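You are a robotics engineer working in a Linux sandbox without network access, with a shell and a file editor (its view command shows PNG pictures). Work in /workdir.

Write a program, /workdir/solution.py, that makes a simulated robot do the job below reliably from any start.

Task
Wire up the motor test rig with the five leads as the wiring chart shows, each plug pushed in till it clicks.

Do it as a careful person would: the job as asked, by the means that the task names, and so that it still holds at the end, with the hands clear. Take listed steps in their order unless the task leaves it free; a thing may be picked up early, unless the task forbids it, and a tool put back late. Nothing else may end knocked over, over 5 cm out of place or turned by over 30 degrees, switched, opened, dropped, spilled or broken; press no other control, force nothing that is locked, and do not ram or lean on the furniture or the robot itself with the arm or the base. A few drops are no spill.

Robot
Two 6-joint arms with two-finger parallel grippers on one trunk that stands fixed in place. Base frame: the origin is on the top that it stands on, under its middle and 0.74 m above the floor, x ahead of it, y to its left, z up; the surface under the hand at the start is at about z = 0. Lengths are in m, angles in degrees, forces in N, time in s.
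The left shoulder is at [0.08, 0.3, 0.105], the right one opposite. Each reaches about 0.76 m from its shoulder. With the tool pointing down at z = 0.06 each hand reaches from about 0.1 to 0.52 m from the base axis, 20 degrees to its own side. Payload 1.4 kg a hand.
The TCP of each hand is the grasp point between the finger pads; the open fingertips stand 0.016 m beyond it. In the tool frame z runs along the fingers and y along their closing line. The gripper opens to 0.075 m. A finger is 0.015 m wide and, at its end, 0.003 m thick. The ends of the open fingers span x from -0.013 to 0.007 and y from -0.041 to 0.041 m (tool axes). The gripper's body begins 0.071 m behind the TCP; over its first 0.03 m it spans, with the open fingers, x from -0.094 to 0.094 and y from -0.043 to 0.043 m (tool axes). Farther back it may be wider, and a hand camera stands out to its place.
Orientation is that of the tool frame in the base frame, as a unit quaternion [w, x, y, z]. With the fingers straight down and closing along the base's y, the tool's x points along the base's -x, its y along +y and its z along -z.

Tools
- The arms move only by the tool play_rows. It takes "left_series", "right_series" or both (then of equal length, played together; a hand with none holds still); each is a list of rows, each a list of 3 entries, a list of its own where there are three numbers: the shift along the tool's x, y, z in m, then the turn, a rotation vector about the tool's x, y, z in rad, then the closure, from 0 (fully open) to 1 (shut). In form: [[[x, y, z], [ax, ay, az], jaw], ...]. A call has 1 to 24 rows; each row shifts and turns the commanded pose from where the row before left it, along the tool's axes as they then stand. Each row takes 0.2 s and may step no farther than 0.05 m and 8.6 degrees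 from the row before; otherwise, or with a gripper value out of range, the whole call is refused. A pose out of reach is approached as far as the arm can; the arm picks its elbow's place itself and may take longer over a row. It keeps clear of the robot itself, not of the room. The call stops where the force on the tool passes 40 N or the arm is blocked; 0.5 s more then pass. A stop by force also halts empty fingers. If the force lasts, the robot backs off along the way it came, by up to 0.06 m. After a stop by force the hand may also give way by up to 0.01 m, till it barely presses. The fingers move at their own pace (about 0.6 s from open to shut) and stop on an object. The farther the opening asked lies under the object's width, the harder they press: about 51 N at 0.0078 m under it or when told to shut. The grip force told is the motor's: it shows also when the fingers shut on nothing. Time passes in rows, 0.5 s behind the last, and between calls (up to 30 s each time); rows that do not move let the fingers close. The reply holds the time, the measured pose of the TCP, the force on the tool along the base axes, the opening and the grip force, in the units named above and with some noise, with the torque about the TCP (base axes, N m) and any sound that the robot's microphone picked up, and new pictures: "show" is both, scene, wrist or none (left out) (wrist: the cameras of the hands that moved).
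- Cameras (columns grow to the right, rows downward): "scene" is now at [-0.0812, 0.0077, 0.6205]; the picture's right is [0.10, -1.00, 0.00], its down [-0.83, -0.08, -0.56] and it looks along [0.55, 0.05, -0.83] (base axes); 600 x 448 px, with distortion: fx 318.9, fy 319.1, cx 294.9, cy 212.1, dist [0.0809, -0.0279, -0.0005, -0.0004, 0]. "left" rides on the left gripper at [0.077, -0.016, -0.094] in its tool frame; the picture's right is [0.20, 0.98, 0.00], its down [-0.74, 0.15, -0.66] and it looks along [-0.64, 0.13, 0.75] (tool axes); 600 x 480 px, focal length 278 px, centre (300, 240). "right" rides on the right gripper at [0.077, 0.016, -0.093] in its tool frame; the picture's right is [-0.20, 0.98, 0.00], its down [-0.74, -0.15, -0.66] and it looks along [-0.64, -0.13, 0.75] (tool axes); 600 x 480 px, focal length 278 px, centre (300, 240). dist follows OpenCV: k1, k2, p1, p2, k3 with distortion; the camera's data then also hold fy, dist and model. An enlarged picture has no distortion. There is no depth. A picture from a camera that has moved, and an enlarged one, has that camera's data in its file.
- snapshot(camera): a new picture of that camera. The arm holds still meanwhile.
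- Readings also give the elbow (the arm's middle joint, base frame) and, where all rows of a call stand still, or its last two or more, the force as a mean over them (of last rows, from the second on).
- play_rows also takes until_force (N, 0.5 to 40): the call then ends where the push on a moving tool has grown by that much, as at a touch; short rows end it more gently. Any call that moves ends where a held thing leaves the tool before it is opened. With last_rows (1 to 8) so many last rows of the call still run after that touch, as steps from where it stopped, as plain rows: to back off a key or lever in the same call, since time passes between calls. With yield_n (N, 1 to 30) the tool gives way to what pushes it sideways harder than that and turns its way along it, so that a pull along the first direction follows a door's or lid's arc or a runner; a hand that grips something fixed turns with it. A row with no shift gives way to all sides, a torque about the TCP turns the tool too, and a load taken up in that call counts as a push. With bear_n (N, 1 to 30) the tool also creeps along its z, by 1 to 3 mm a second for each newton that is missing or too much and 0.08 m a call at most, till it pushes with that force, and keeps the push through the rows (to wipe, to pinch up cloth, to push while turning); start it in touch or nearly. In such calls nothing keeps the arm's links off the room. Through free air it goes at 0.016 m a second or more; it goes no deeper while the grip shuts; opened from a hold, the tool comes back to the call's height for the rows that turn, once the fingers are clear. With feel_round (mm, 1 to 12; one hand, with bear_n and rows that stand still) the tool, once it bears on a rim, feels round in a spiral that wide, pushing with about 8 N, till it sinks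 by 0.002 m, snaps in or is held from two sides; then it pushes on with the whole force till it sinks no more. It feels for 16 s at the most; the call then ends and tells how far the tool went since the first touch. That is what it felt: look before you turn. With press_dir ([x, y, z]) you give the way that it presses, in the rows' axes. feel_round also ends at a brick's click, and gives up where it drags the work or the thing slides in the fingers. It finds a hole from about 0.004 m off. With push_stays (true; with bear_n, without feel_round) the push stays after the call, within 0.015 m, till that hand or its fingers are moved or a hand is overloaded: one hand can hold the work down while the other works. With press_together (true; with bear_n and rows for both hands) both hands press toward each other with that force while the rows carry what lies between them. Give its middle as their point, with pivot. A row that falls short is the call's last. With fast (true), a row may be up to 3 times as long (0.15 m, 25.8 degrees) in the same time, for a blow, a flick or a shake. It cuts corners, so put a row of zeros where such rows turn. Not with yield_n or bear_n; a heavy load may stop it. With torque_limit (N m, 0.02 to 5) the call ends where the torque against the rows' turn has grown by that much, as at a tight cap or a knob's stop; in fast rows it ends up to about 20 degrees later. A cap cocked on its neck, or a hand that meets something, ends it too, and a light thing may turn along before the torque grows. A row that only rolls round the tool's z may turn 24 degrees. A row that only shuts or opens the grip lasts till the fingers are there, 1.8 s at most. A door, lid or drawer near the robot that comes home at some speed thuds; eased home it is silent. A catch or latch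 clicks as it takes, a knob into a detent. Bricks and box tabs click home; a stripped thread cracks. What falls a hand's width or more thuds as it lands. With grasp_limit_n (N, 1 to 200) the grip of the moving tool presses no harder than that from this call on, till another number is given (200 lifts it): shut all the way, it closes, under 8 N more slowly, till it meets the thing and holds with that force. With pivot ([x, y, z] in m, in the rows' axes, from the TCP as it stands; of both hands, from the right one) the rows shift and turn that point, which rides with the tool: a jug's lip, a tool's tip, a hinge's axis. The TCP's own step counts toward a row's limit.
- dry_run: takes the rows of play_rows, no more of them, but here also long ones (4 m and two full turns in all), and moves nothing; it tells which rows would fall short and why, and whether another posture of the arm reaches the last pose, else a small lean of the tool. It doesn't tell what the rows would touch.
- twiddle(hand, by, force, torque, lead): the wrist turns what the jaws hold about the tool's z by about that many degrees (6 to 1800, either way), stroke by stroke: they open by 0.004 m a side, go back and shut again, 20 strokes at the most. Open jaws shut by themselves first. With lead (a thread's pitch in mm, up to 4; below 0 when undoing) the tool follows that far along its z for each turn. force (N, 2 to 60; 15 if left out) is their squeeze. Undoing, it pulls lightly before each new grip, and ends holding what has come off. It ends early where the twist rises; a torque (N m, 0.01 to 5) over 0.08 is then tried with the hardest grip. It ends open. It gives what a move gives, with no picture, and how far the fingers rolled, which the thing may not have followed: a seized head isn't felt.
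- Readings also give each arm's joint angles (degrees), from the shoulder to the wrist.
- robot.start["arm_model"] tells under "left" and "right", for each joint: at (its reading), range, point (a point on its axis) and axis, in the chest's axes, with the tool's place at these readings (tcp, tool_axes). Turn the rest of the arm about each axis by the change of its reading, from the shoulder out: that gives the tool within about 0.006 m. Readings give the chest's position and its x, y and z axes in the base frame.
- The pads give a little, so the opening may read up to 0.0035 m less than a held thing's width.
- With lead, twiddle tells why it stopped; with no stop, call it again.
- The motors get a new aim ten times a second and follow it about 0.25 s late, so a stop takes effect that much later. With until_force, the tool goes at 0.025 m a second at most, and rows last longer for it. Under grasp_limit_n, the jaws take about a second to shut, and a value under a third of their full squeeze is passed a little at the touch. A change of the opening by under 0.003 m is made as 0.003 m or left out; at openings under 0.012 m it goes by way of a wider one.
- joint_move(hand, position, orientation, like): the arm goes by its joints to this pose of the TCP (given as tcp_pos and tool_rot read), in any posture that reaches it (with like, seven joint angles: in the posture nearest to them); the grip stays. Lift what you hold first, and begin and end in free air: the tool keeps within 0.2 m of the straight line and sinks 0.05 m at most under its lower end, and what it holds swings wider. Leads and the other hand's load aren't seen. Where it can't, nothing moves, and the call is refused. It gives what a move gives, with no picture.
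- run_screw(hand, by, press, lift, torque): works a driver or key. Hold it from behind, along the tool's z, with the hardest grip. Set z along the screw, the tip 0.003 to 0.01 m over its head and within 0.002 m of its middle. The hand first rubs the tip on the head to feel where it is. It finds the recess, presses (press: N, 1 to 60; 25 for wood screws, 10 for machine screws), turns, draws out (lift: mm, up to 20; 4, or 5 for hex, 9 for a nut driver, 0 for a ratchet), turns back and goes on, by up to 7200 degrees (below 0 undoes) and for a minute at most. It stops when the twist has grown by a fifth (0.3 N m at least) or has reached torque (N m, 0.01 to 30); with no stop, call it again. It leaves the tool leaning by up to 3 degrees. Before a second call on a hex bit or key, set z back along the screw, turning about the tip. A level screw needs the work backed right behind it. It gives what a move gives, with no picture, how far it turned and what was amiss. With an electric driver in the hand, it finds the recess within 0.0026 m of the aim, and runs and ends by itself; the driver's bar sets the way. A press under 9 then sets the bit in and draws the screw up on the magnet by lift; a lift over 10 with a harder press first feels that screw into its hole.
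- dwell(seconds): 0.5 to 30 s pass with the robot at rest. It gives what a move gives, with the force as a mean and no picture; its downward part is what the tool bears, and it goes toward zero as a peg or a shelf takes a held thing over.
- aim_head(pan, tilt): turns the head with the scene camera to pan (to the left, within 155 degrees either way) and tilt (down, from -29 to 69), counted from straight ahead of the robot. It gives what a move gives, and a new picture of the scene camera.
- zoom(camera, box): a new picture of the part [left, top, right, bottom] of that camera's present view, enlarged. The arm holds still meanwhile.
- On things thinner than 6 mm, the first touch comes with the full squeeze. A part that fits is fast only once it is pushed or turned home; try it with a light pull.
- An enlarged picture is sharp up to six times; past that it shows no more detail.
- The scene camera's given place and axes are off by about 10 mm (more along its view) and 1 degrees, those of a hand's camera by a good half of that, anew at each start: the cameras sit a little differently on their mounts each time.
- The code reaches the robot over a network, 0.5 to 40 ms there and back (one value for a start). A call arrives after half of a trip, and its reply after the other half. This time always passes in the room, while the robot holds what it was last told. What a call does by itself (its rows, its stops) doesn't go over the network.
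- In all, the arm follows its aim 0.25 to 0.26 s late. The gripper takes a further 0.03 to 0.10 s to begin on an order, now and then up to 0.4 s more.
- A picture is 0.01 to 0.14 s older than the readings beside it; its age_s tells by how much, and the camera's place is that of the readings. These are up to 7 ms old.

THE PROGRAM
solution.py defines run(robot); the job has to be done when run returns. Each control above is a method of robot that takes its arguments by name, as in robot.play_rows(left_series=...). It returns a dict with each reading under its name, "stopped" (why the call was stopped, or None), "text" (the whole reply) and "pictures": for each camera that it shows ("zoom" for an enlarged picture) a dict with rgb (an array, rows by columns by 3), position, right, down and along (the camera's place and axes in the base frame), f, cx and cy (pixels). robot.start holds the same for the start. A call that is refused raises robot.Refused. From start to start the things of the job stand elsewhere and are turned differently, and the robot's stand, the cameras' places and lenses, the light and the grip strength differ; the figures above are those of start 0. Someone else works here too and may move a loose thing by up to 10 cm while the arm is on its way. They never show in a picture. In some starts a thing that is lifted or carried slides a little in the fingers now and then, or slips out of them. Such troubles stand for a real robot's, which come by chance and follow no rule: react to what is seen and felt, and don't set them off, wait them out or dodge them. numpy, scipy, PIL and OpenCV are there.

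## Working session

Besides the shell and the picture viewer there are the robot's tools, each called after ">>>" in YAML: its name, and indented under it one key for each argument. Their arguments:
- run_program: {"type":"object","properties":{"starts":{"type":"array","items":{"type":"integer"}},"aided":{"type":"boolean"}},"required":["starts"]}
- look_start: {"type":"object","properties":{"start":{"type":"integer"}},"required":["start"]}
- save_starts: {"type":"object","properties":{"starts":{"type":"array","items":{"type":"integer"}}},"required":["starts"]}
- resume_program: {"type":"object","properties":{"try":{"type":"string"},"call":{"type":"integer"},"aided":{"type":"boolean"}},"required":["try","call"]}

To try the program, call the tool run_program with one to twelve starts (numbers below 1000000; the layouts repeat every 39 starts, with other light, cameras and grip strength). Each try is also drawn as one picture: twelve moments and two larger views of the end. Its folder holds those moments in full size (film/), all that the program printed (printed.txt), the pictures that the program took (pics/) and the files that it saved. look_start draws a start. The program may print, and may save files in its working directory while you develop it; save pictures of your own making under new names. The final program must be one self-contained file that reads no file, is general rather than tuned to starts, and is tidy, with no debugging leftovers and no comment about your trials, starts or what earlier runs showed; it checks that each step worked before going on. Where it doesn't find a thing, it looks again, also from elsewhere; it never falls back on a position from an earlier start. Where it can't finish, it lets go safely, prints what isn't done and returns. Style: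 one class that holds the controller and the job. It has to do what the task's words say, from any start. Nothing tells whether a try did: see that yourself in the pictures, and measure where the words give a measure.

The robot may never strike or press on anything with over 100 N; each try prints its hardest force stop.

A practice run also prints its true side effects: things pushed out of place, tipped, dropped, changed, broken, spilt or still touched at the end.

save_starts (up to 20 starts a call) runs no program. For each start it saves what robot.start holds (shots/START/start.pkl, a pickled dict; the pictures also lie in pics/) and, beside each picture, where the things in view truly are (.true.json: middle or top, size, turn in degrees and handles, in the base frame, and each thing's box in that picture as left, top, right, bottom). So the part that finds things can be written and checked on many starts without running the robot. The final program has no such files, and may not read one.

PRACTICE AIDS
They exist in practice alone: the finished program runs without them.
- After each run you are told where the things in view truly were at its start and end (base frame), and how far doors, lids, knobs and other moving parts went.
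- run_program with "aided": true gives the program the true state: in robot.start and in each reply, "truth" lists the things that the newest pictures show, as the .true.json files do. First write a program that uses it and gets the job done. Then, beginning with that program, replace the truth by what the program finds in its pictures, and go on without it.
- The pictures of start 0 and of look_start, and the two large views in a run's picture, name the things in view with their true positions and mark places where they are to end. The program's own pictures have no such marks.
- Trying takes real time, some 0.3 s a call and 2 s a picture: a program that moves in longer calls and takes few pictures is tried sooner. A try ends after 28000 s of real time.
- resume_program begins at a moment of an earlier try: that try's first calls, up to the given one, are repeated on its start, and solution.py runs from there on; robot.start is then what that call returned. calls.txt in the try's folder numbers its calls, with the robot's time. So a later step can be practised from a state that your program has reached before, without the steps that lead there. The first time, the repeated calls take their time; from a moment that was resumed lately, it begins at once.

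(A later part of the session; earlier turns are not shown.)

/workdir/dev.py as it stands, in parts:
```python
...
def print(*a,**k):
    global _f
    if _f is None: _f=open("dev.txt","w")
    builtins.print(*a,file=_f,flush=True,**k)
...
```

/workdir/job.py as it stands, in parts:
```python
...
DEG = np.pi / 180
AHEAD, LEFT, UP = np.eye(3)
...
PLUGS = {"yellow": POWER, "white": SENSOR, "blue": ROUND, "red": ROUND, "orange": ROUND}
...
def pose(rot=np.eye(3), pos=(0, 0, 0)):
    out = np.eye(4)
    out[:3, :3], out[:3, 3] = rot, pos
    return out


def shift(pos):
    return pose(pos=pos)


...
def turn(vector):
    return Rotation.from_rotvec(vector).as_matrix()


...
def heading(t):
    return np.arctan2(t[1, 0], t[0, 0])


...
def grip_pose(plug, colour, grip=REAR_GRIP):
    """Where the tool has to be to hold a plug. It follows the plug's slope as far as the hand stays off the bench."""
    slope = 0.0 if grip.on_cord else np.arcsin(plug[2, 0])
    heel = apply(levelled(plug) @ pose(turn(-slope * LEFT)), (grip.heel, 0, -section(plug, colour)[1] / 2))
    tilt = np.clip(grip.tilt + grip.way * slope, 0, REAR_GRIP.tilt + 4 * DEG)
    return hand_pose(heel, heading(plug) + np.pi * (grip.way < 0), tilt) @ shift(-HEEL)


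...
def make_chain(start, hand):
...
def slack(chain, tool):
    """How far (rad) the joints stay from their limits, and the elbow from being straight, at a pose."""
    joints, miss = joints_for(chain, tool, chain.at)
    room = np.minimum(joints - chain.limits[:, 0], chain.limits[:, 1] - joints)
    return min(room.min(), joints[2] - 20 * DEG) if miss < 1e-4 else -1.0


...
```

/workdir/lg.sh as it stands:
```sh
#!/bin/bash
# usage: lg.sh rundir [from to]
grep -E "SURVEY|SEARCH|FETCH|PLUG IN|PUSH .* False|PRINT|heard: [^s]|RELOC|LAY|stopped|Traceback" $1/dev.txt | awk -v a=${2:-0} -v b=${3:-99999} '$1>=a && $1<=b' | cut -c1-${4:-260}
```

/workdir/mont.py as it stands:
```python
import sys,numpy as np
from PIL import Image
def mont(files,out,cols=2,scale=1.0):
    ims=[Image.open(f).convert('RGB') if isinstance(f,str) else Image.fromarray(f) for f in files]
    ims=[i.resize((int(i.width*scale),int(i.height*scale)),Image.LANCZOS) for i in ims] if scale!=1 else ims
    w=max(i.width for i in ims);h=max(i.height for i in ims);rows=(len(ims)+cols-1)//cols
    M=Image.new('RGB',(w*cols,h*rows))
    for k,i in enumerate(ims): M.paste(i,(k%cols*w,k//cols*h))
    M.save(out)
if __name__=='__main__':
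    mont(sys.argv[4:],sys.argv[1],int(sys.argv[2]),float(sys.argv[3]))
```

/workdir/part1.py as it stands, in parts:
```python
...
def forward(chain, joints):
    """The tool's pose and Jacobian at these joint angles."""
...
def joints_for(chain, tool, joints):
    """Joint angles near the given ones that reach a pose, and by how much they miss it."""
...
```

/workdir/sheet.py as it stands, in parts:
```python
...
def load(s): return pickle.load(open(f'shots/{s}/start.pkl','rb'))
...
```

View /workdir/m.png

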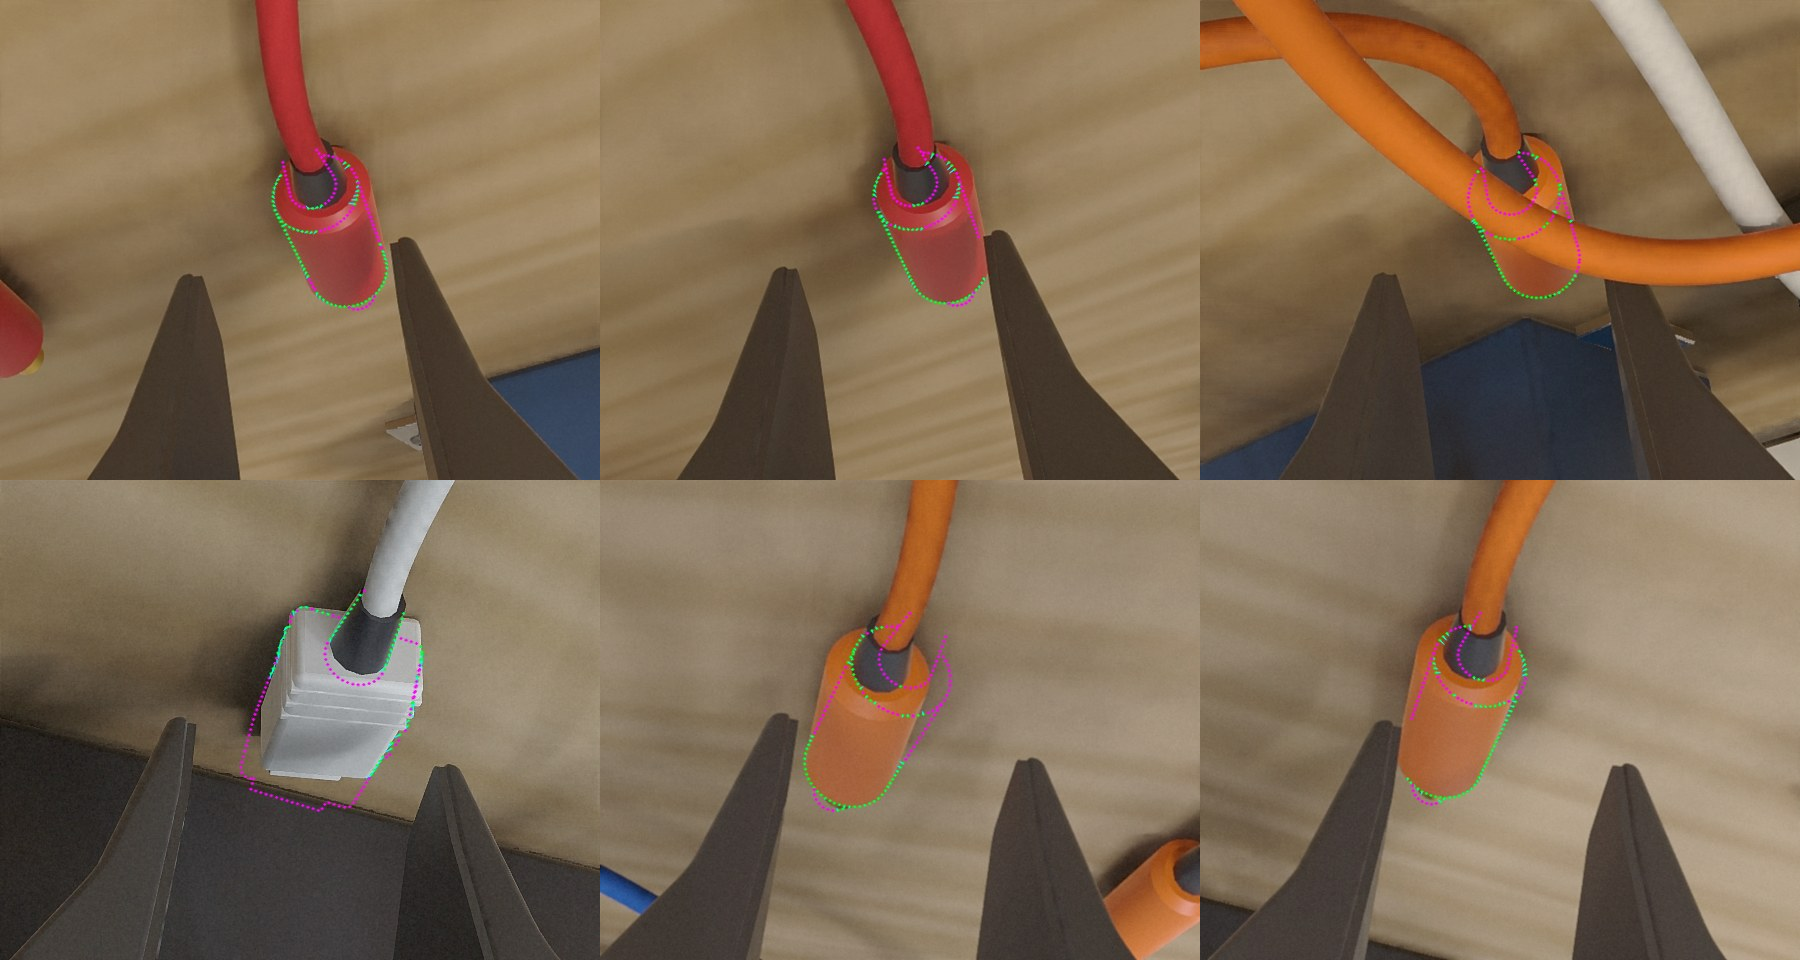

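```bash
cd /workdir && ./lg.sh runs/038_start2 0 600 210 | grep -v SEARCH | head -70; awk '$1>=180 && $1<=186' runs/038_start2/dev.txt | cut -c1-420; D=runs/038_start0/dbg; ls $D | grep top | head -14 | tr '\n' ' '; python3 mont.py m.png 2 1 $D/0182_top.jpg $D/0201_top.jpg $D/0233_top.jpg $D/0273_top.jpg
```

```text
  29 SURVEY seated 0 w(-89,-17,-12°)0.0(-101,-68,-12°)1.0 b(-32,-131,-29°)0.0(-56,-177,-29°)0.0 o(-37,92,-30°)0.0(-62,47,-29°)0.0 r(103,-315,-34°)0.0(75,-358,-33°)0.0 y(-78,203,-28°)0.0(-102,157,-28°)1.0
  29 RELOCATE white tester SENSOR clear
  33 FETCH left white (-89,-17,-12°) grip -24 1 30
  41 LAY left [-84.9 -20.   17.4][180.  30. 180.]
  48 SURVEY seated 0 w(-53,-28,-15°)0.0(-101,-68,-12°)1.0 b(-32,-131,-29°)0.0(-56,-177,-29°)0.0 o(-37,92,-30°)0.0(-62,47,-29°)0.0 r(103,-315,-34°)0.0(75,-358,-33°)0.0 y(-78,203,-28°)0.0(-102,157,-28°)1.0
  50 FETCH right blue (-56,-177,-29°) grip -24 1 30
  58 PLUG IN right motor A
  88 SURVEY seated 1 w(-53,-28,-15°)0.0(-101,-68,-12°)0.0 b(-29,-125,6°)0.0 o(-37,92,-30°)0.0(-62,47,-29°)0.0 r(103,-315,-33°)0.0(75,-358,-33°)0.0 y(-79,202,-30°)0.0(-102,157,-28°)1.0
  88 RELOCATE white motor SENSOR clear
  92 FETCH left white (-101,-68,-12°) grip -24 1 30
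 100 LAY left [-108.9  -70.    17.4][180.  30. 180.]
 107 SURVEY seated 1 w(-55,-28,-13°)0.0(-71,-74,-6°)0.0 b(-29,-125,6°)0.0 o(-37,92,-30°)0.0(-62,47,-29°)0.0 r(103,-315,-33°)0.0(75,-358,-33°)0.0 y(-78,203,-29°)0.0(-102,157,-28°)1.0
 109 FETCH left blue (-29,-125,6°) grip -24 1 30
 119 PLUG IN left tester A
 149 SURVEY seated 2 w(-55,-28,-13°)1.0(-71,-74,-6°)0.0 o(-36,92,-30°)0.0(-62,47,-30°)0.0 r(103,-315,-34°)0.0(75,-358,-33°)0.0 y(-78,203,-28°)0.0(-102,157,-28°)1.0
 151 FETCH right white (-71,-74,-6°) grip -24 1 30
 159 PLUG IN right motor SENSOR
 181 SURVEY seated 3 w(-54,-24,36°)0.0 o(-36,92,-30°)0.0(-62,47,-30°)0.0 r(103,-315,-34°)0.0(75,-358,-33°)0.0 y(-78,203,-28°)0.0(-102,157,-28°)1.0
 183 FETCH left white (-54,-24,36°) grip -24 1 30
 184 PRINT the left arm was stopped: out of reach
 189 SURVEY seated 3 w(-54,-24,36°)0.0 o(-37,92,-30°)0.0(-62,47,-29°)0.0 r(103,-315,-34°)0.0(75,-358,-33°)0.0 y(-78,203,-29°)0.0(-102,157,-28°)1.0
 192 FETCH left white (-54,-24,36°) grip -24 1 30
 193 PRINT the left arm was stopped: out of reach
 198 SURVEY seated 3 w(-54,-24,36°)0.0 o(-37,92,-30°)0.0(-62,47,-30°)0.0 r(103,-315,-34°)0.0(75,-358,-33°)0.0 y(-79,202,-30°)0.0(-102,157,-28°)1.0
 199 RELOCATE white tester SENSOR 
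 214 FETCH left white (-54,-24,36°) grip -2 -1 0
 215 PRINT the left arm was stopped: out of reach
 221 SURVEY seated 3 w(-54,-24,36°)0.0 o(-37,92,-30°)0.0(-62,47,-29°)0.0 r(103,-315,-34°)0.0(75,-358,-33°)0.0 y(-78,203,-28°)0.0(-102,157,-28°)1.0
 222 RELOCATE white tester SENSOR 
 226 FETCH left white (-54,-24,36°) grip -13 1 30
 227 PRINT the left arm was stopped: out of reach
 232 SURVEY seated 3 w(-54,-24,36°)0.0 o(-37,92,-30°)0.0(-62,47,-30°)0.0 r(103,-315,-34°)0.0(75,-358,-33°)0.0 y(-78,203,-28°)0.0(-102,157,-28°)1.0
 233 RELOCATE white tester SENSOR 
 248 FETCH left white (-54,-24,36°) grip -2 -1 0
 249 PRINT the left arm was stopped: out of reach
 255 SURVEY seated 3 w(-54,-24,36°)0.0 o(-37,92,-30°)0.0(-62,47,-29°)0.0 r(103,-315,-34°)0.0(75,-358,-33°)0.0 y(-78,203,-28°)0.0(-102,157,-28°)1.0
 256 RELOCATE white tester SENSOR 
 260 FETCH left white (-54,-24,36°) grip -13 1 30
 261 PRINT the left arm was stopped: out of reach
 266 SURVEY seated 3 w(-54,-24,36°)0.0 o(-37,92,-30°)0.0(-62,47,-29°)0.0 r(103,-315,-33°)0.0(75,-358,-33°)0.0 y(-78,203,-28°)0.0(-102,157,-28°)1.0
 266 RELOCATE red tester B hop
 266 PRINT no arm can take the red plug
 269 SURVEY seated 3 w(-54,-24,36°)0.0 o(-37,92,-30°)0.0(-62,47,-29°)0.0 r(103,-315,-34°)0.0(75,-358,-33°)0.0 y(-78,203,-28°)0.0(-102,157,-28°)1.0
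 270 RELOCATE white tester SENSOR 
 274 FETCH right white (-54,-24,36°) grip -50 1 30
 284 LAY right [-86.9 -50.   17.4][180.  30. 180.]
 291 SURVEY seated 3 w(-22,-39,20°)0.0 o(-37,92,-30°)0.0(-62,47,-29°)0.0 r(103,-315,-34°)0.0(75,-358,-33°)0.0 y(-78,203,-28°)0.0(-102,157,-28°)1.0
 293 FETCH left white (-22,-39,20°) grip -24 1 30
 297 PRINT the white plug is not where it was
 303 SURVEY seated 3 w(-22,-39,20°)0.0 o(-36,92,-30°)0.0(-62,47,-29°)0.0 r(103,-315,-34°)0.0(75,-358,-33°)0.0 y(-78,203,-28°)0.0(-102,157,-28°)1.0
 303 RELOCATE red tester B hop
 303 PRINT no arm can take the red plug
 306 SURVEY seated 3 w(-22,-39,20°)0.0 o(-37,92,-31°)0.0(-62,47,-30°)0.0 r(103,-315,-34°)0.0(75,-358,-33°)0.0 y(-78,203,-28°)0.0(-102,157,-28°)1.0
 306 RELOCATE red tester B hop
 306 PRINT no arm can take the red plug
 309 SURVEY seated 3 w(-22,-39,20°)0.0 o(-37,92,-30°)0.0(-62,47,-30°)0.0 r(103,-315,-34°)0.0(75,-358,-33°)0.0 y(-78,203,-28°)0.0(-102,157,-28°)1.0
 312 FETCH left white (-22,-39,20°) grip -24 1 30
 316 PRINT the white plug is not where it was
 322 SURVEY seated 3 w(-22,-39,20°)0.0 o(-37,92,-30°)0.0(-62,47,-29°)0.0 r(103,-315,-34°)0.0(75,-358,-33°)0.0 y(-79,203,-28°)0.0(-102,157,-28°)1.0
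 322 RELOCATE orange motor C hop
 326 FETCH left orange (-62,47,-29°) grip -24 1 30
 334 LAY left [-58.5 -89.   17.4][-180.   30.  155.]
 341 SURVEY seated 3 w(-22,-39,20°)0.0 o(-29,99,38°)0.0(-18,-92,-26°)0.0 r(103,-315,-34°)0.0(75,-358,-33°)0.0 y(-78,203,-28°)0.0(-102,157,-28°)0.0
 343 FETCH left orange (-29,99,38°) grip -24 1 30
 353 PLUG IN left tester C
 375 SURVEY seated 4 w(-22,-39,20°)1.0 o(-21,-88,-9°)0.0 r(103,-315,-34°)0.0(75,-358,-33°)0.0 y(-79,202,-30°)0.0(-102,157,-28°)0.0
 377 FETCH right orange (-21,-88,-9°) grip -24 1 30
 385    # ['stopped in row 8 (right hand): the held thing left the tool; the commanded pose is now the measured one']
 385 PRINT the right arm was stopped: stopped in row 8 (right hand): the held thing left the tool; the commanded pose is now the measured one
 392 SURVEY seated 4 w(-22,-39,21°)1.0 o(-35,-94,-14°)0.0 r(103,-315,-34°)0.0(75,-358,-33°)0.0 y(-78,203,-28°)0.0(-102,157,-28°)0.0
 181 SURVEY seated 3 w(-54,-24,36°)0.0 o(-36,92,-30°)0.0(-62,47,-30°)0.0 r(103,-315,-34°)0.0(75,-358,-33°)0.0 y(-78,203,-28°)0.0(-102,157,-28°)1.0
 183 FETCH left white (-54,-24,36°) grip -24 1 30
 184    # ['left hand out of reach, approached as far as the arm can: row 12 (row 12: joint 4 at its end (1 is at the shoulder); short by 0.011 m and 1.0 degrees)']
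 184 PRINT the left arm was stopped: out of reach
 185   go left [270. 470. 200.] miss [-3.9 -1.6  6.7  1.  -0.3  1. ] F [0.8 0.6 1.2] w 27.5
 186 state  real 364
0029_top.jpg 0050_top.jpg 0082_top.jpg 0114_top.jpg 0148_top.jpg 0182_top.jpg 0201_top.jpg 0233_top.jpg 0252_top.jpg 0273_top.jpg 0292_top.jpg 0311_top.jpg 0330_top.jpg 0349_top.jpg 
```

View /workdir/m.png

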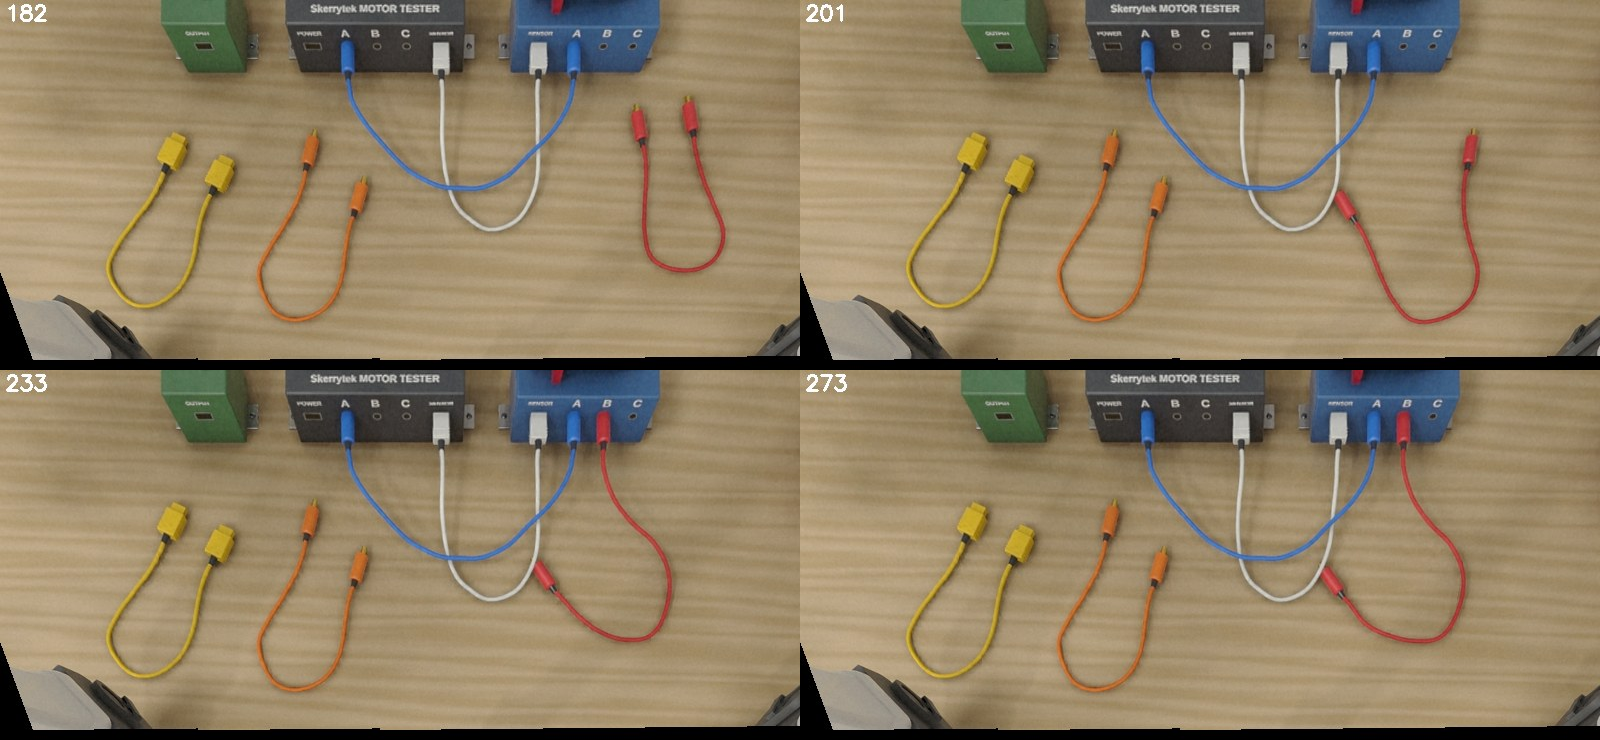

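```bash
cd /workdir && cat top.py | head -50; ./lg.sh runs/038_start0 0 300 210 | grep -v SEARCH | head -40
```

```text
import sys; sys.path.insert(0,'/workdir')
from job import *
import pickle
from PIL import Image
def topview(s,step=0.0016):
    st=pickle.load(open(f'shots/{s}/start.pkl','rb')); P=st['pictures']['scene']
    K=np.array([[P['f'],0,P['cx']-.5],[0,P.get('fy',P['f']),P['cy']-.5],[0,0,1.]])
    R=np.array([P['right'],P['down'],P['along']])
    xs=np.arange(0.52,0.10,-step); ys=np.arange(0.48,-0.42,-step)
    Y,X=np.meshgrid(ys,xs); pts=np.stack([X,Y,0*X+0.004],-1).reshape(-1,3)
    cam=(pts-np.array(P['position']))@R.T
    uv,_=cv2.projectPoints(cam,np.zeros(3),np.zeros(3),K,np.array(P.get('dist',[0]*5),float))
    uv=uv.reshape(len(xs),len(ys),2).astype(np.float32)
    im=cv2.remap(P['rgb'],uv[...,0],uv[...,1],cv2.INTER_CUBIC)
    im=((im/255.)**0.75*255).astype(np.uint8)
    cv2.putText(im,str(s),(5,20),0,0.7,(255,255,255),2)
    return im
if __name__=='__main__':
    ims=[topview(int(s)) for s in sys.argv[1:]]
    while len(ims)%3: ims.append(0*ims[0])
    Image.fromarray(np.vstack([np.hstack(ims[i:i+3]) for i in range(0,len(ims),3)])).save('m.png')
  29 SURVEY seated 0 w(-33,-32,-11°)0.0(-39,-80,-7°)0.0 b(-69,-141,22°)0.0(-51,-189,22°)0.0 o(-43,71,7°)0.0(-55,22,3°)0.0 r(-44,-256,10°)0.0(-36,-307,10°)0.0 y(-74,202,-26°)0.0(-96,155,-25°)0.0
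  29 RELOCATE orange motor C clear
  33 FETCH left orange (-55,22,3°) grip -24 1 30
  43 LAY left [-144.9   30.    17.4][180.  30. 180.]
  50 SURVEY seated 0 w(-33,-32,-11°)0.0(-39,-80,-7°)0.0 b(-69,-141,22°)0.0(-51,-189,22°)0.0 o(-70,67,-14°)0.0(-116,18,-16°)0.0 r(-44,-256,10°)0.0(-36,-307,10°)0.0 y(-74,202,-25°)0.0(-96,155,-25°)0.0
  52 FETCH right blue (-51,-189,22°) grip -24 1 30
  60 PLUG IN right motor A
  82 SURVEY seated 1 w(-33,-32,-10°)0.0(-39,-80,-7°)0.0 b(-49,-122,19°)0.0 o(-70,67,-14°)0.0(-116,18,-16°)0.0 r(-44,-256,10°)0.0(-36,-307,10°)0.0 y(-74,202,-26°)0.0(-96,155,-25°)0.0
  84 FETCH right blue (-49,-122,19°) grip -24 1 30
  92 PLUG IN right tester A
 114 SURVEY seated 2 w(-33,-32,-11°)0.0(-39,-80,-7°)0.0 o(-70,67,-14°)0.0(-116,18,-16°)0.0 r(-44,-256,10°)0.0(-36,-307,10°)0.0 y(-74,202,-25°)0.0(-96,155,-25°)0.0
 116 FETCH right white (-39,-80,-7°) grip -24 1 30
 124 PLUG IN right motor SENSOR
 148 SURVEY seated 3 w(-36,-30,28°)0.0 o(-70,67,-14°)0.0(-116,18,-16°)0.0 r(-44,-256,10°)0.0(-36,-307,10°)0.0 y(-74,202,-26°)0.0(-96,155,-26°)0.0
 150 FETCH left white (-36,-30,28°) grip -24 1 30
 160 PLUG IN left tester SENSOR
 182 SURVEY seated 4 o(-70,67,-14°)0.0(-116,18,-16°)0.0 r(-44,-256,10°)0.0(-36,-307,10°)0.0 y(-74,202,-26°)0.0(-96,155,-25°)0.0
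 182 RELOCATE red tester B hop
 186 FETCH right red (-44,-256,10°) grip -24 1 30
 194 LAY right [-156.9 -180.    17.4][180.  30. 180.]
 201 SURVEY seated 4 o(-70,67,-14°)0.0(-116,18,-16°)0.0 r(-125,-158,32°)1.0(-69,-291,-10°)0.0 y(-74,202,-26°)0.0(-96,155,-25°)0.0
 203 FETCH right red (-69,-291,-10°) grip -24 1 30
 211 PLUG IN right motor B
 233 SURVEY seated 5 o(-70,67,-14°)0.0(-116,18,-16°)0.0 r(-126,-156,35°)1.0 y(-74,202,-26°)0.0(-96,155,-25°)0.0
 233 RELOCATE red tester B 
 237 FETCH right red (-126,-156,35°) grip -50 1 30
 245 LAY right [-182.9 -180.    17.4][180.  30. 180.]
 252 SURVEY seated 5 o(-70,67,-14°)0.0(-116,18,-16°)0.0 r(-127,-141,46°)1.0 y(-74,202,-25°)0.0(-96,155,-25°)0.0
 252 RELOCATE red tester B 
 256 FETCH right red (-127,-141,46°) grip -50 1 30
 266 LAY right [-194.9 -170.    17.4][180.  30. 180.]
 273 SURVEY seated 5 o(-70,67,-14°)0.0(-116,18,-16°)0.0 r(-132,-144,36°)1.0 y(-74,202,-26°)0.0(-96,155,-25°)0.0
 273 RELOCATE red tester B 
 277 FETCH right red (-132,-144,36°) grip -50 1 30
 285 LAY right [-182.9 -170.    17.4][180.  30. 180.]
 292 SURVEY seated 5 o(-70,67,-14°)0.0(-116,18,-16°)0.0 r(-121,-147,26°)1.0 y(-74,202,-25°)0.0(-96,155,-25°)0.0
 292 RELOCATE red tester B 
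 296 FETCH right red (-121,-147,26°) grip -50 1 30
```

```bash
cd /workdir && python3 - <<'E'
import json,glob,pickle,sys
import numpy as np
from job import *
np.set_printoptions(precision=0,suppress=True,linewidth=200)
t=json.load(open(glob.glob('shots/0/pics/*scene.true.json')[0]))
print(type(t), [ (x['name']) for x in (t if isinstance(t,list) else t['things'])][:40])
print([x for x in (t if isinstance(t,list) else t['things']) if 'plug' in x['name']][0])
E
ls shots | wc -l; ls shots/0 shots/0/pics; ls *.py | tr '\n' ' '
```

```text
<class 'dict'> ['yellow lead', 'yellow plug', 'yellow plug', 'orange lead', 'orange plug', 'orange plug', 'white lead', 'white plug', 'white plug', 'blue lead', 'blue plug', 'blue plug', 'red lead', 'red plug', 'red plug', 'scrap tray']
{'name': 'yellow plug', 'centre': [0.311, 0.276, 0.006], 'size': [0.018, 0.011, 0.032], 'yaw': -115.0, 'tilt': 90, 'foot_top_z': [0.0, 0.011], 'box': [189, 210, 204, 225]}
39
shots/0:
pics
start.pkl

shots/0/pics:
000_left.json
000_left.png
000_left.true.json
000_right.json
000_right.png
000_right.true.json
000_scene.json
000_scene.png
000_scene.true.json
arm.py dev.py draw.py ex.py full.py geo.py job.py lay.py mont.py part1.py part2.py plot.py sheet.py solution.py spy.py t1.py t2.py t3.py t4.py t5.py t6.py t7.py t8.py t9.py t_arm.py t_ba.py t_box.py t_col.py t_fin.py t_held.py t_id.py t_plug.py t_rig.py t_tip.py top.py vis.py vis0.py 
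```

```bash
cd /workdir && cat > t10.py <<'E'
import json,glob,pickle,sys
import numpy as np
from job import *
np.set_printoptions(precision=0,suppress=True,linewidth=200)
def plugs(s):
    T=json.load(open(glob.glob(f'shots/{s}/pics/*scene.true.json')[0]))['things']; out={}
    for c in PLUGS:
        ps=[]
        for t in T:
            if t['name']==c+' plug':
                yaw=((t['yaw']+90+90)%180-90)*DEG
                ps.append(pose(turn(yaw*UP),t['centre'])@shift((0.008,0,0)))
        out[c]=sorted(ps,key=lambda p:-p[1,3])
    return out
if __name__=='__main__':
  for s in range(39):
    st=pickle.load(open(f'shots/{s}/start.pkl','rb')); ch=[make_chain(st,h) for h in('left','right')]
    P=plugs(s); line=f'{s:2d} '
    for c in ('yellow','orange','white','blue','red'):
        line+=' '+c[0]
        for k,p in enumerate(P[c]):
            g=grip_pose(p,c)
            sl=[min(slack(a,shift(z*UP)@g) for z in(0,0.06,0.11))/DEG for a in ch]
            line+='(%3.0f,%4.0f,%3.0f)%s%s'%(p[0,3]*1e3,p[1,3]*1e3,heading(p)/DEG,'L' if sl[0]>5 else '-','R' if sl[1]>5 else '-') if k==0 else '%s%s'%('L' if sl[0]>5 else '-','R' if sl[1]>5 else '-')
    print(line)
  print(ch[0].limits/DEG)
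E
python3 t10.py
```

```text
 0  y(318, 273,-25)L-L- o(349, 142,  7)LRLR w(358,  38,-11)LRLR b(321, -70, 22)-R-R r(347,-186, 10)-R-R
 1  y(327, 222,  3)L-L- o(305, 104, 15)LRLR w(353, -40, 12)LR-R b(331,-139,-21)LR-R r(389,-279, 26)-R-R
 2  y(313, 273,-28)L-L- o(355, 163,-29)L-L- w(301,  53,-12)LRLR b(360, -60,-29)LRLR r(497,-245,-33)-R-R
 3  y(334, 186, -5)L-L- o(333,  41,-30)L-LR w(339, -47,  7)LRLR b(283,-184,-13)-R-R r(362,-330, 18)-R-R
 4  y(292, 326, 23)L-L- o(336, 163,-10)L-L- w(344,  68, 18)LRLR b(376, -58,-25)LRLR r(315,-160,-16)LR-R
 5  y(272, 274, 31)L-L- o(259, 148, 11)LRLR w(277,  22, -8)LRLR b(251, -96, 16)-R-R r(298,-198,-14)-R-R
 6  y(354, 183,-36)L-L- o(358,  93, -8)LRLR w(352, -15, -3)LRLR b(326,-139, -7)LR-R r(389,-300,-26)-R-R
 7  y(351, 269,-12)L-L- o(357, 170,  6)L-LR w(337,  18,-10)LRLR b(312, -77, -7)LRLR r(302,-220, -6)-R-R
 8  y(333, 230,-12)L-L- o(341, 133,  1)L-LR w(297,  11,-34)L-LR b(308,-106,-27)LRLR r(287,-216, 27)-R-R
 9  y(321, 257, 17)L-L- o(306, 135, -5)L-LR w(357,  25, 10)LRLR b(280, -56, 23)-R-R r(343,-201, -8)-R-R
10  y(304, 284,  2)L-L- o(313, 188, -3)L-L- w(327,  95, 21)LRLR b(316, -13,  6)LRLR r(355,-185,-18)-R-R
11  y(343, 273, 19)L-L- o(318,  54,-24)L-LR w(351,  19, -1)LRLR b(295, -66,  0)LRLR r(360,-192,  7)-R-R
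12  y(299, 239,-18)L-L- o(291, 125, 37)LRLR w(316,   7, 16)LRLR b(349, -86, -3)LR-R r(306,-218,  2)-R-R
13  y(343, 282,-21)L-L- o(317, 186, 12)L-LR w(310,  89,-20)L-L- b(272,   1, -3)LRLR r(277,-128,  4)-R-R
14  y(357, 285,-30)L-L- o(303, 144, 11)LRLR w(285,  45,  8)LRLR b(246, -66, -2)LRLR r(360,-212, 27)-R-R
15  y(313, 289, 36)L-L- o(329, 118,-10)L-LR w(344,  17,-24)LRLR b(253,  -2,  0)LRLR r(269,-108, 18)-R-R
16  y(362, 286,-17)L-L- o(332, 177, 27)LRLR w(324,  24, 16)LRLR b(279, -91,-17)LRLR r(326,-199, 21)-R-R
17  y(294, 241,-30)L-L- o(299, 152,  4)L-LR w(322,  41,-36)L-L- b(346, -74, -6)LRLR r(349,-240, -7)-R-R
18  y(263, 232, 23)L-LR o(308, 102,-14)L-LR w(285,  17, 13)LRLR b(270, -82,  3)LR-R r(385,-234, -4)-R-R
19  y(297, 177,-22)L-L- o(344, 103,  8)LRLR w(321,   9,-17)LRLR b(334, -92,-14)LRLR r(314,-260, 30)-R-R
20  y(290, 127,  4)LRLR o(366, 111, -7)L-LR w(323, -44, -9)LRLR b(353,-157, -1)-R-R r(320,-268,  5)-R-R
21  y(359, 291,  6)L-L- o(312, 190, -6)L-L- w(359,  89, -4)LRLR b(306, -21,-24)LRLR r(305,-126,-31)LRLR
22  y(330, 230, -1)L-L- o(332, 133, -4)L-LR w(341,  32,-12)LRLR b(322,-108, -4)LR-R r(279,-206, 29)-R-R
23  y(333, 179, 17)L-LR o(341,  66, -7)LRLR w(350, -50,-16)LRLR b(312,-204,-34)-R-R r(384,-334, 30)-R-R
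24  y(301, 230, -3)L-L- o(368, 190,-20)L-L- w(364,  15,  0)LRLR b(273, -52,-11)LRLR r(305,-172,-15)LR-R
25  y(314, 379, 22)L-L- o(307, 215,  8)L-L- w(367, 157, -1)L-LR b(270,  22,-32)L-L- r(330, -90, -9)LRLR
26  y(274, 244, 21)L-L- o(365, 154,-15)L-L- w(333,  48, 27)LRLR b(305, -70, 13)LR-R r(320,-190, 26)-R-R
27  y(287, 249, 16)L-L- o(338, 151,  4)L-LR w(323,  29,-24)LRLR b(257, -59, 19)-R-R r(373,-226,-17)-R-R
28  y(294, 229,-26)L-L- o(342, 127, -8)L-LR w(315,  25,-71)L--R b(341,-100,-29)LRLR r(272,-179,-30)LR-R
29  y(283, 258, 13)L-L- o(333, 145,-25)L-L- w(299,  18, 20)LRLR b(293, -81, 31)-R-R r(295,-177, 10)-R-R
30  y(311, 248, 24)L-L- o(292, 134, 16)LRLR w(344,  17,-22)LRLR b(240,  -4,  1)LRLR r(348,-139, -7)LR-R
31  y(309, 276, 12)L-L- o(356, 150, -9)L-L- w(344,  57, 16)LRLR b(295, -70, 14)LR-R r(298,-193, 18)-R-R
32  y(268, 335, 14)L-L- o(363, 291,-17)L-L- w(306, 136, 19)LRLR b(264,  93,-12)L-LR r(350,-138, 12)-R-R
33  y(301, 228,  2)L-L- o(319, 137, 14)LRLR w(342,   9, 15)LRLR b(283, -92,  1)LR-R r(393,-233,  7)-R-R
34  y(300, 254,  2)L-L- o(298, 143, 12)LRLR w(317,  39, -2)LRLR b(277, -79,-15)LRLR r(302,-204,-13)-R-R
35  y(352, 253,-33)L-L- o(318, 138, -6)L-LR w(359,  55, 13)LRLR b(299,-106,-25)LRLR r(261,-194, 19)-R-R
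36  y(344, 239,-20)L-L- o(310, 117, 35)LRLR w(355, -20,-14)LRLR b(311,-123,-25)LRLR r(314,-274,  2)-R-R
37  y(313, 250,-14)L-L- o(327, 131,  9)LRLR w(337,  31,  2)LRLR b(306, -67, 27)-R-R r(351,-229, 38)-R-R
38  y(241, 195, 52)-RLR o(321,  84, -8)LRLR w(277,  14, 48)-R-R b(326, -95,-18)LRLR r(340,-205, 28)-R-R
[[-148.  173.]
 [ -88.  118.]
 [   2.  175.]
 [ -88.   88.]
 [   2.  178.]
 [-118.  118.]]
```

```bash
cd /workdir && grep -h "scene rig" runs/03[4-8]*/dev.txt | sort -u | cut -c1-100; cat > t11.py <<'E'
from t10 import *
bad={}
for roll in (0,10,20):
  for zs in ((0,0.06,0.11),(0,0.04),(0,)):
    a=b=0; L=[]
    for s in range(39):
        st=pickle.load(open(f'shots/{s}/start.pkl','rb')); ch=[make_chain(st,h) for h in('left','right')]
        P=plugs(s)
        def ok(chain,p,c,sg):
            g=p@pose(turn(sg*roll*DEG*AHEAD))@grip_pose(np.eye(4),c)
            return min(slack(chain,shift(z*UP)@g) for z in zs)>4*DEG
        o=ok(ch[1],P['orange'][1],'orange',1); a+=o; b+=ok(ch[0],P['red'][0],'red',-1)
        if not o: L.append(s)
    print(roll,zs,'right->orange',a,'left->red',b,L)
st=pickle.load(open(f'shots/0/start.pkl','rb')); ch=[make_chain(st,h) for h in('left','right')]
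np.set_printoptions(precision=1)
for k,y in ((0,-0.05),(0,-0.1),(0,-0.17),(0,-0.22),(1,0.07),(1,0.1),(1,0.15),(1,-0.17)):
    g=grip_pose(shift((0.39,y,0.036)),'red'); q,_=joints_for(ch[k],g,ch[k].at); t,J=forward(ch[k],q)
    lever=np.array([0.39+0.01,y,0.036])-t[:3,3]; Jt=J[:3]+np.cross(J[3:].T,lever).T
    print(k,y,'slack',slack(ch[k],g)/DEG,slack(ch[k],shift((-0.06,0,0.035))@g)/DEG,'q',q/DEG,'give@20N',20*Jt[0]/STIFFNESS/DEG)
E
python3 t11.py; ls runs | tail -22 | tr '\n' ' '
```

```text
  20 scene rig [368.3  78.4  -6.1][0.1 0.2 0.6]
  20 scene rig [368.4  78.3  -6.2][0.1 0.2 0.6]
  20 scene rig [372.   64.7  -1.7][ 0.3 -0.5 -0.4]
  20 scene rig [372.1  64.7  -1.9][ 0.3 -0.5 -0.4]
  20 scene rig [387.2  36.7  -7. ][ 0.7 -0.7  0.5]
  20 scene rig [395.2  75.2  16.2][ 0.4 -1.5 -0.6]
  20 scene rig [395.3  75.3  16. ][ 0.5 -1.5 -0.6]
  20 scene rig [399.1  71.8  -3.5][-1.2 -0.8  0. ]
  20 scene rig [399.1  71.8  -3.5][-1.3 -0.8  0. ]
  20 scene rig [401.3  26.7  -6.4][-0.2 -0.9 -0.2]
  20 scene rig [406.3 126.5  -5.5][-0.1 -0.5 -0.3]
0 (0, 0.06, 0.11) right->orange 29 left->red 6 [2, 4, 10, 21, 24, 25, 26, 29, 31, 32]
0 (0, 0.04) right->orange 36 left->red 12 [2, 24, 32]
0 (0,) right->orange 37 left->red 13 [24, 32]
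10 (0, 0.06, 0.11) right->orange 36 left->red 12 [2, 24, 32]
10 (0, 0.04) right->orange 38 left->red 20 [32]
10 (0,) right->orange 38 left->red 21 [32]
20 (0, 0.06, 0.11) right->orange 38 left->red 20 [32]
20 (0, 0.04) right->orange 38 left->red 28 [32]
20 (0,) right->orange 39 left->red 32 []
0 -0.05 slack 40.69695576466876 33.36584913482808 q [ 53.5  32.7  81.   47.3 113.7  49.5] give@20N [ -5.   -0.6  -2.5 -11.2  10.3   0. ]
0 -0.1 slack 31.917643246503953 25.728016637053315 q [ 57.1  43.7  62.8  56.1 114.8  53.2] give@20N [ -5.7  -0.5  -2.  -10.3  10.9   0. ]
0 -0.17 slack -57.29577951308232 -57.29577951308232 q [ 61.1  75.4   2.9  86.1 116.   57.5] give@20N [-6.7 -0.5 -0.9 -9.  11.4  0.8]
0 -0.22 slack -57.29577951308232 -57.29577951308232 q [ 63.5  78.5  -0.3  87.3 116.6  60.1] give@20N [-7.4 -0.4 -0.8 -7.9 11.5  3.3]
1 0.07 slack 37.49935378097556 30.590585729597823 q [ 55.   36.8  74.4  50.5 114.2  51.1] give@20N [ -5.3  -0.6  -2.3 -10.8  10.5  -0. ]
1 0.1 slack 31.85162494701759 25.666340405526892 q [ 57.1  43.7  62.7  56.1 114.8  53.2] give@20N [ -5.7  -0.5  -2.  -10.3  10.9  -0. ]
1 0.15 slack 9.572248848155713 12.518000552451982 q [ 60.1  61.7  29.6  72.7 115.7  56.4] give@20N [-6.4 -0.5 -1.4 -9.5 11.3 -0. ]
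1 -0.17 slack 50.40170297463628 46.940644249165906 q [ 26.7   0.  124.6  28.1 103.   23.5] give@20N [ -1.9  -0.9  -4.3 -16.6   5.4  -0. ]
025_start0 026_start0 027_start0 028_start0 029_start0 030_start0 031_start0 032_start0 033_start0 034_start0 035_start0 036_start0 037_start19 037_start2 037_start20 037_start24 037_start28 037_start4 038_start0 038_start2 038_start24 038_start28 
```

```bash
cd /workdir && ls runs/034_start0 runs/035_start0 runs/036_start0 | head -60 | tr '\n' ' '; ls runs/034_start0/film | tr '\n' ' '; grep -E "PRINT|PUSH|FETCH" runs/034_start0/dev.txt | cut -c1-120 | head -30; ls runs/034_start0/dbg | grep -v -E "plug|rig" | head
```

```text
runs/034_start0: calls.txt dbg dev.txt film film.png pics printed.txt solution.py state_105.pkl state_125.pkl state_138.pkl state_158.pkl state_171.pkl state_194.pkl state_207.pkl state_230.pkl state_243.pkl state_26.pkl state_263.pkl state_276.pkl state_308.pkl state_321.pkl state_341.pkl state_353.pkl state_370.pkl state_387.pkl state_39.pkl state_392.pkl state_59.pkl state_72.pkl state_92.pkl views  runs/035_start0: calls.txt dbg dev.txt film film.png pics printed.txt solution.py views  runs/036_start0: calls.txt dbg dev.txt film film.png pics printed.txt solution.py state_102.pkl state_55.pkl views 00_0s.png 01_23s.png 02_43s.png 03_68s.png 04_92s.png 05_111s.png 06_143s.png 07_171s.png 08_215s.png 09_269s.png 10_318s.png 11_388s.png   31 FETCH left white [-33.  -32.    4.3][  1.9   0.8 -10.4] grip [180.  30. 180.]
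  55 PUSH tester SENSOR True F [-19.    0.6  -1.9]
  64 FETCH right white [-40.8 -77.9   4.9][-0.6  0.5 17. ] grip [180.  30. 180.]
  88 PUSH motor SENSOR True F [-18.    0.9  -2.3]
  97 FETCH right blue [ -50.6 -188.9    5.6][-0.   0.4 22.6] grip [180.  30. 180.]
 121 PUSH motor A True F [-17.9   2.1  -2.4]
 130 FETCH right blue [ -49.2 -122.4    6. ][ 0.  -0.1 18.1] grip [180.  30. 180.]
 154 PUSH tester A True F [-18.6  -1.1  -2.9]
 163 FETCH right orange [-55.   22.2   6. ][-0.   0.7  3.4] grip [180.  30. 180.]
 186 PRINT the right arm was stopped: stopped in row 4 (right hand): the arm was blocked; the commanded pose is now the 
 199 FETCH right orange [ -50.1 -242.3    5.8][ 0.   0.3 -6.8] grip [180.  30. 180.]
 222 PRINT the right arm was stopped: stopped in row 4 (right hand): the arm was blocked; the commanded pose is now the 
 235 FETCH right orange [ -50.1 -241.8    6.1][-0.   0.2 -5.4] grip [180.  30. 180.]
 259 PUSH motor C True F [-17.3   0.4  -4. ]
 268 FETCH right orange [-125.2  -47.4    6.4][-0.  -0.2 67.5] grip [180.  30. 180.]
 290 PUSH tester C False F [-16.   -0.6   0.2]
 304 PUSH tester C True F [-19.5  -0.1  -1.7]
 313 FETCH right red [ -44.2 -259.2    5.3][-0.   1.   8.2] grip [180.  30. 180.]
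 337 PUSH tester B True F [-18.1  -0.1  -0.8]
 346 FETCH left red [ -85.4 -174.4    5.6][ -0.   -0.5 -48.1] grip [180.  30. 180.]
 348 PRINT the red plug is not where it was
 358 FETCH left red [ -85.1 -174.5    5.4][  0.    0.2 -47.6] grip [180.  30. 180.]
 365 PRINT the fingers did not close on the red plug
 375 FETCH left red [ -82.2 -176.4    5.5][ -0.    0.8 -53.4] grip [180.  30. 180.]
 382 PRINT the fingers did not close on the red plug
 390 PRINT no red plug is in sight
 395 PRINT no red plug is in sight
 397 PRINT not plugged in: supply OUTPUT, tester POWER, motor B
0014_scene.jpg
0015_scene.jpg
0016_scene.jpg
0017_scene.jpg
0018_scene.jpg
0019_scene.jpg
0020_scene.jpg
0027_scene.jpg
0028_scene.jpg
0029_scene.jpg
```

```bash
cd /workdir && D=runs/034_start0/dbg; ls $D | grep scene | tr '\n' ' '; python3 mont.py m.png 3 1 $(ls $D/026[3-8]_scene.jpg $D/034[1-6]_scene.jpg | head -6)
```

```text
0014_scene.jpg 0015_scene.jpg 0016_scene.jpg 0017_scene.jpg 0018_scene.jpg 0019_scene.jpg 0020_scene.jpg 0027_scene.jpg 0028_scene.jpg 0029_scene.jpg 0060_scene.jpg 0061_scene.jpg 0062_scene.jpg 0093_scene.jpg 0094_scene.jpg 0095_scene.jpg 0126_scene.jpg 0127_scene.jpg 0128_scene.jpg 0159_scene.jpg 0160_scene.jpg 0161_scene.jpg 0195_scene.jpg 0196_scene.jpg 0197_scene.jpg 0231_scene.jpg 0232_scene.jpg 0233_scene.jpg 0264_scene.jpg 0265_scene.jpg 0266_scene.jpg 0309_scene.jpg 0310_scene.jpg 0311_scene.jpg 0342_scene.jpg 0343_scene.jpg 0344_scene.jpg 0354_scene.jpg 0355_scene.jpg 0356_scene.jpg 0371_scene.jpg 0372_scene.jpg 0373_scene.jpg 0388_scene.jpg 0389_scene.jpg 0390_scene.jpg 0393_scene.jpg 0394_scene.jpg 0395_scene.jpg 0398_scene.jpg 
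```

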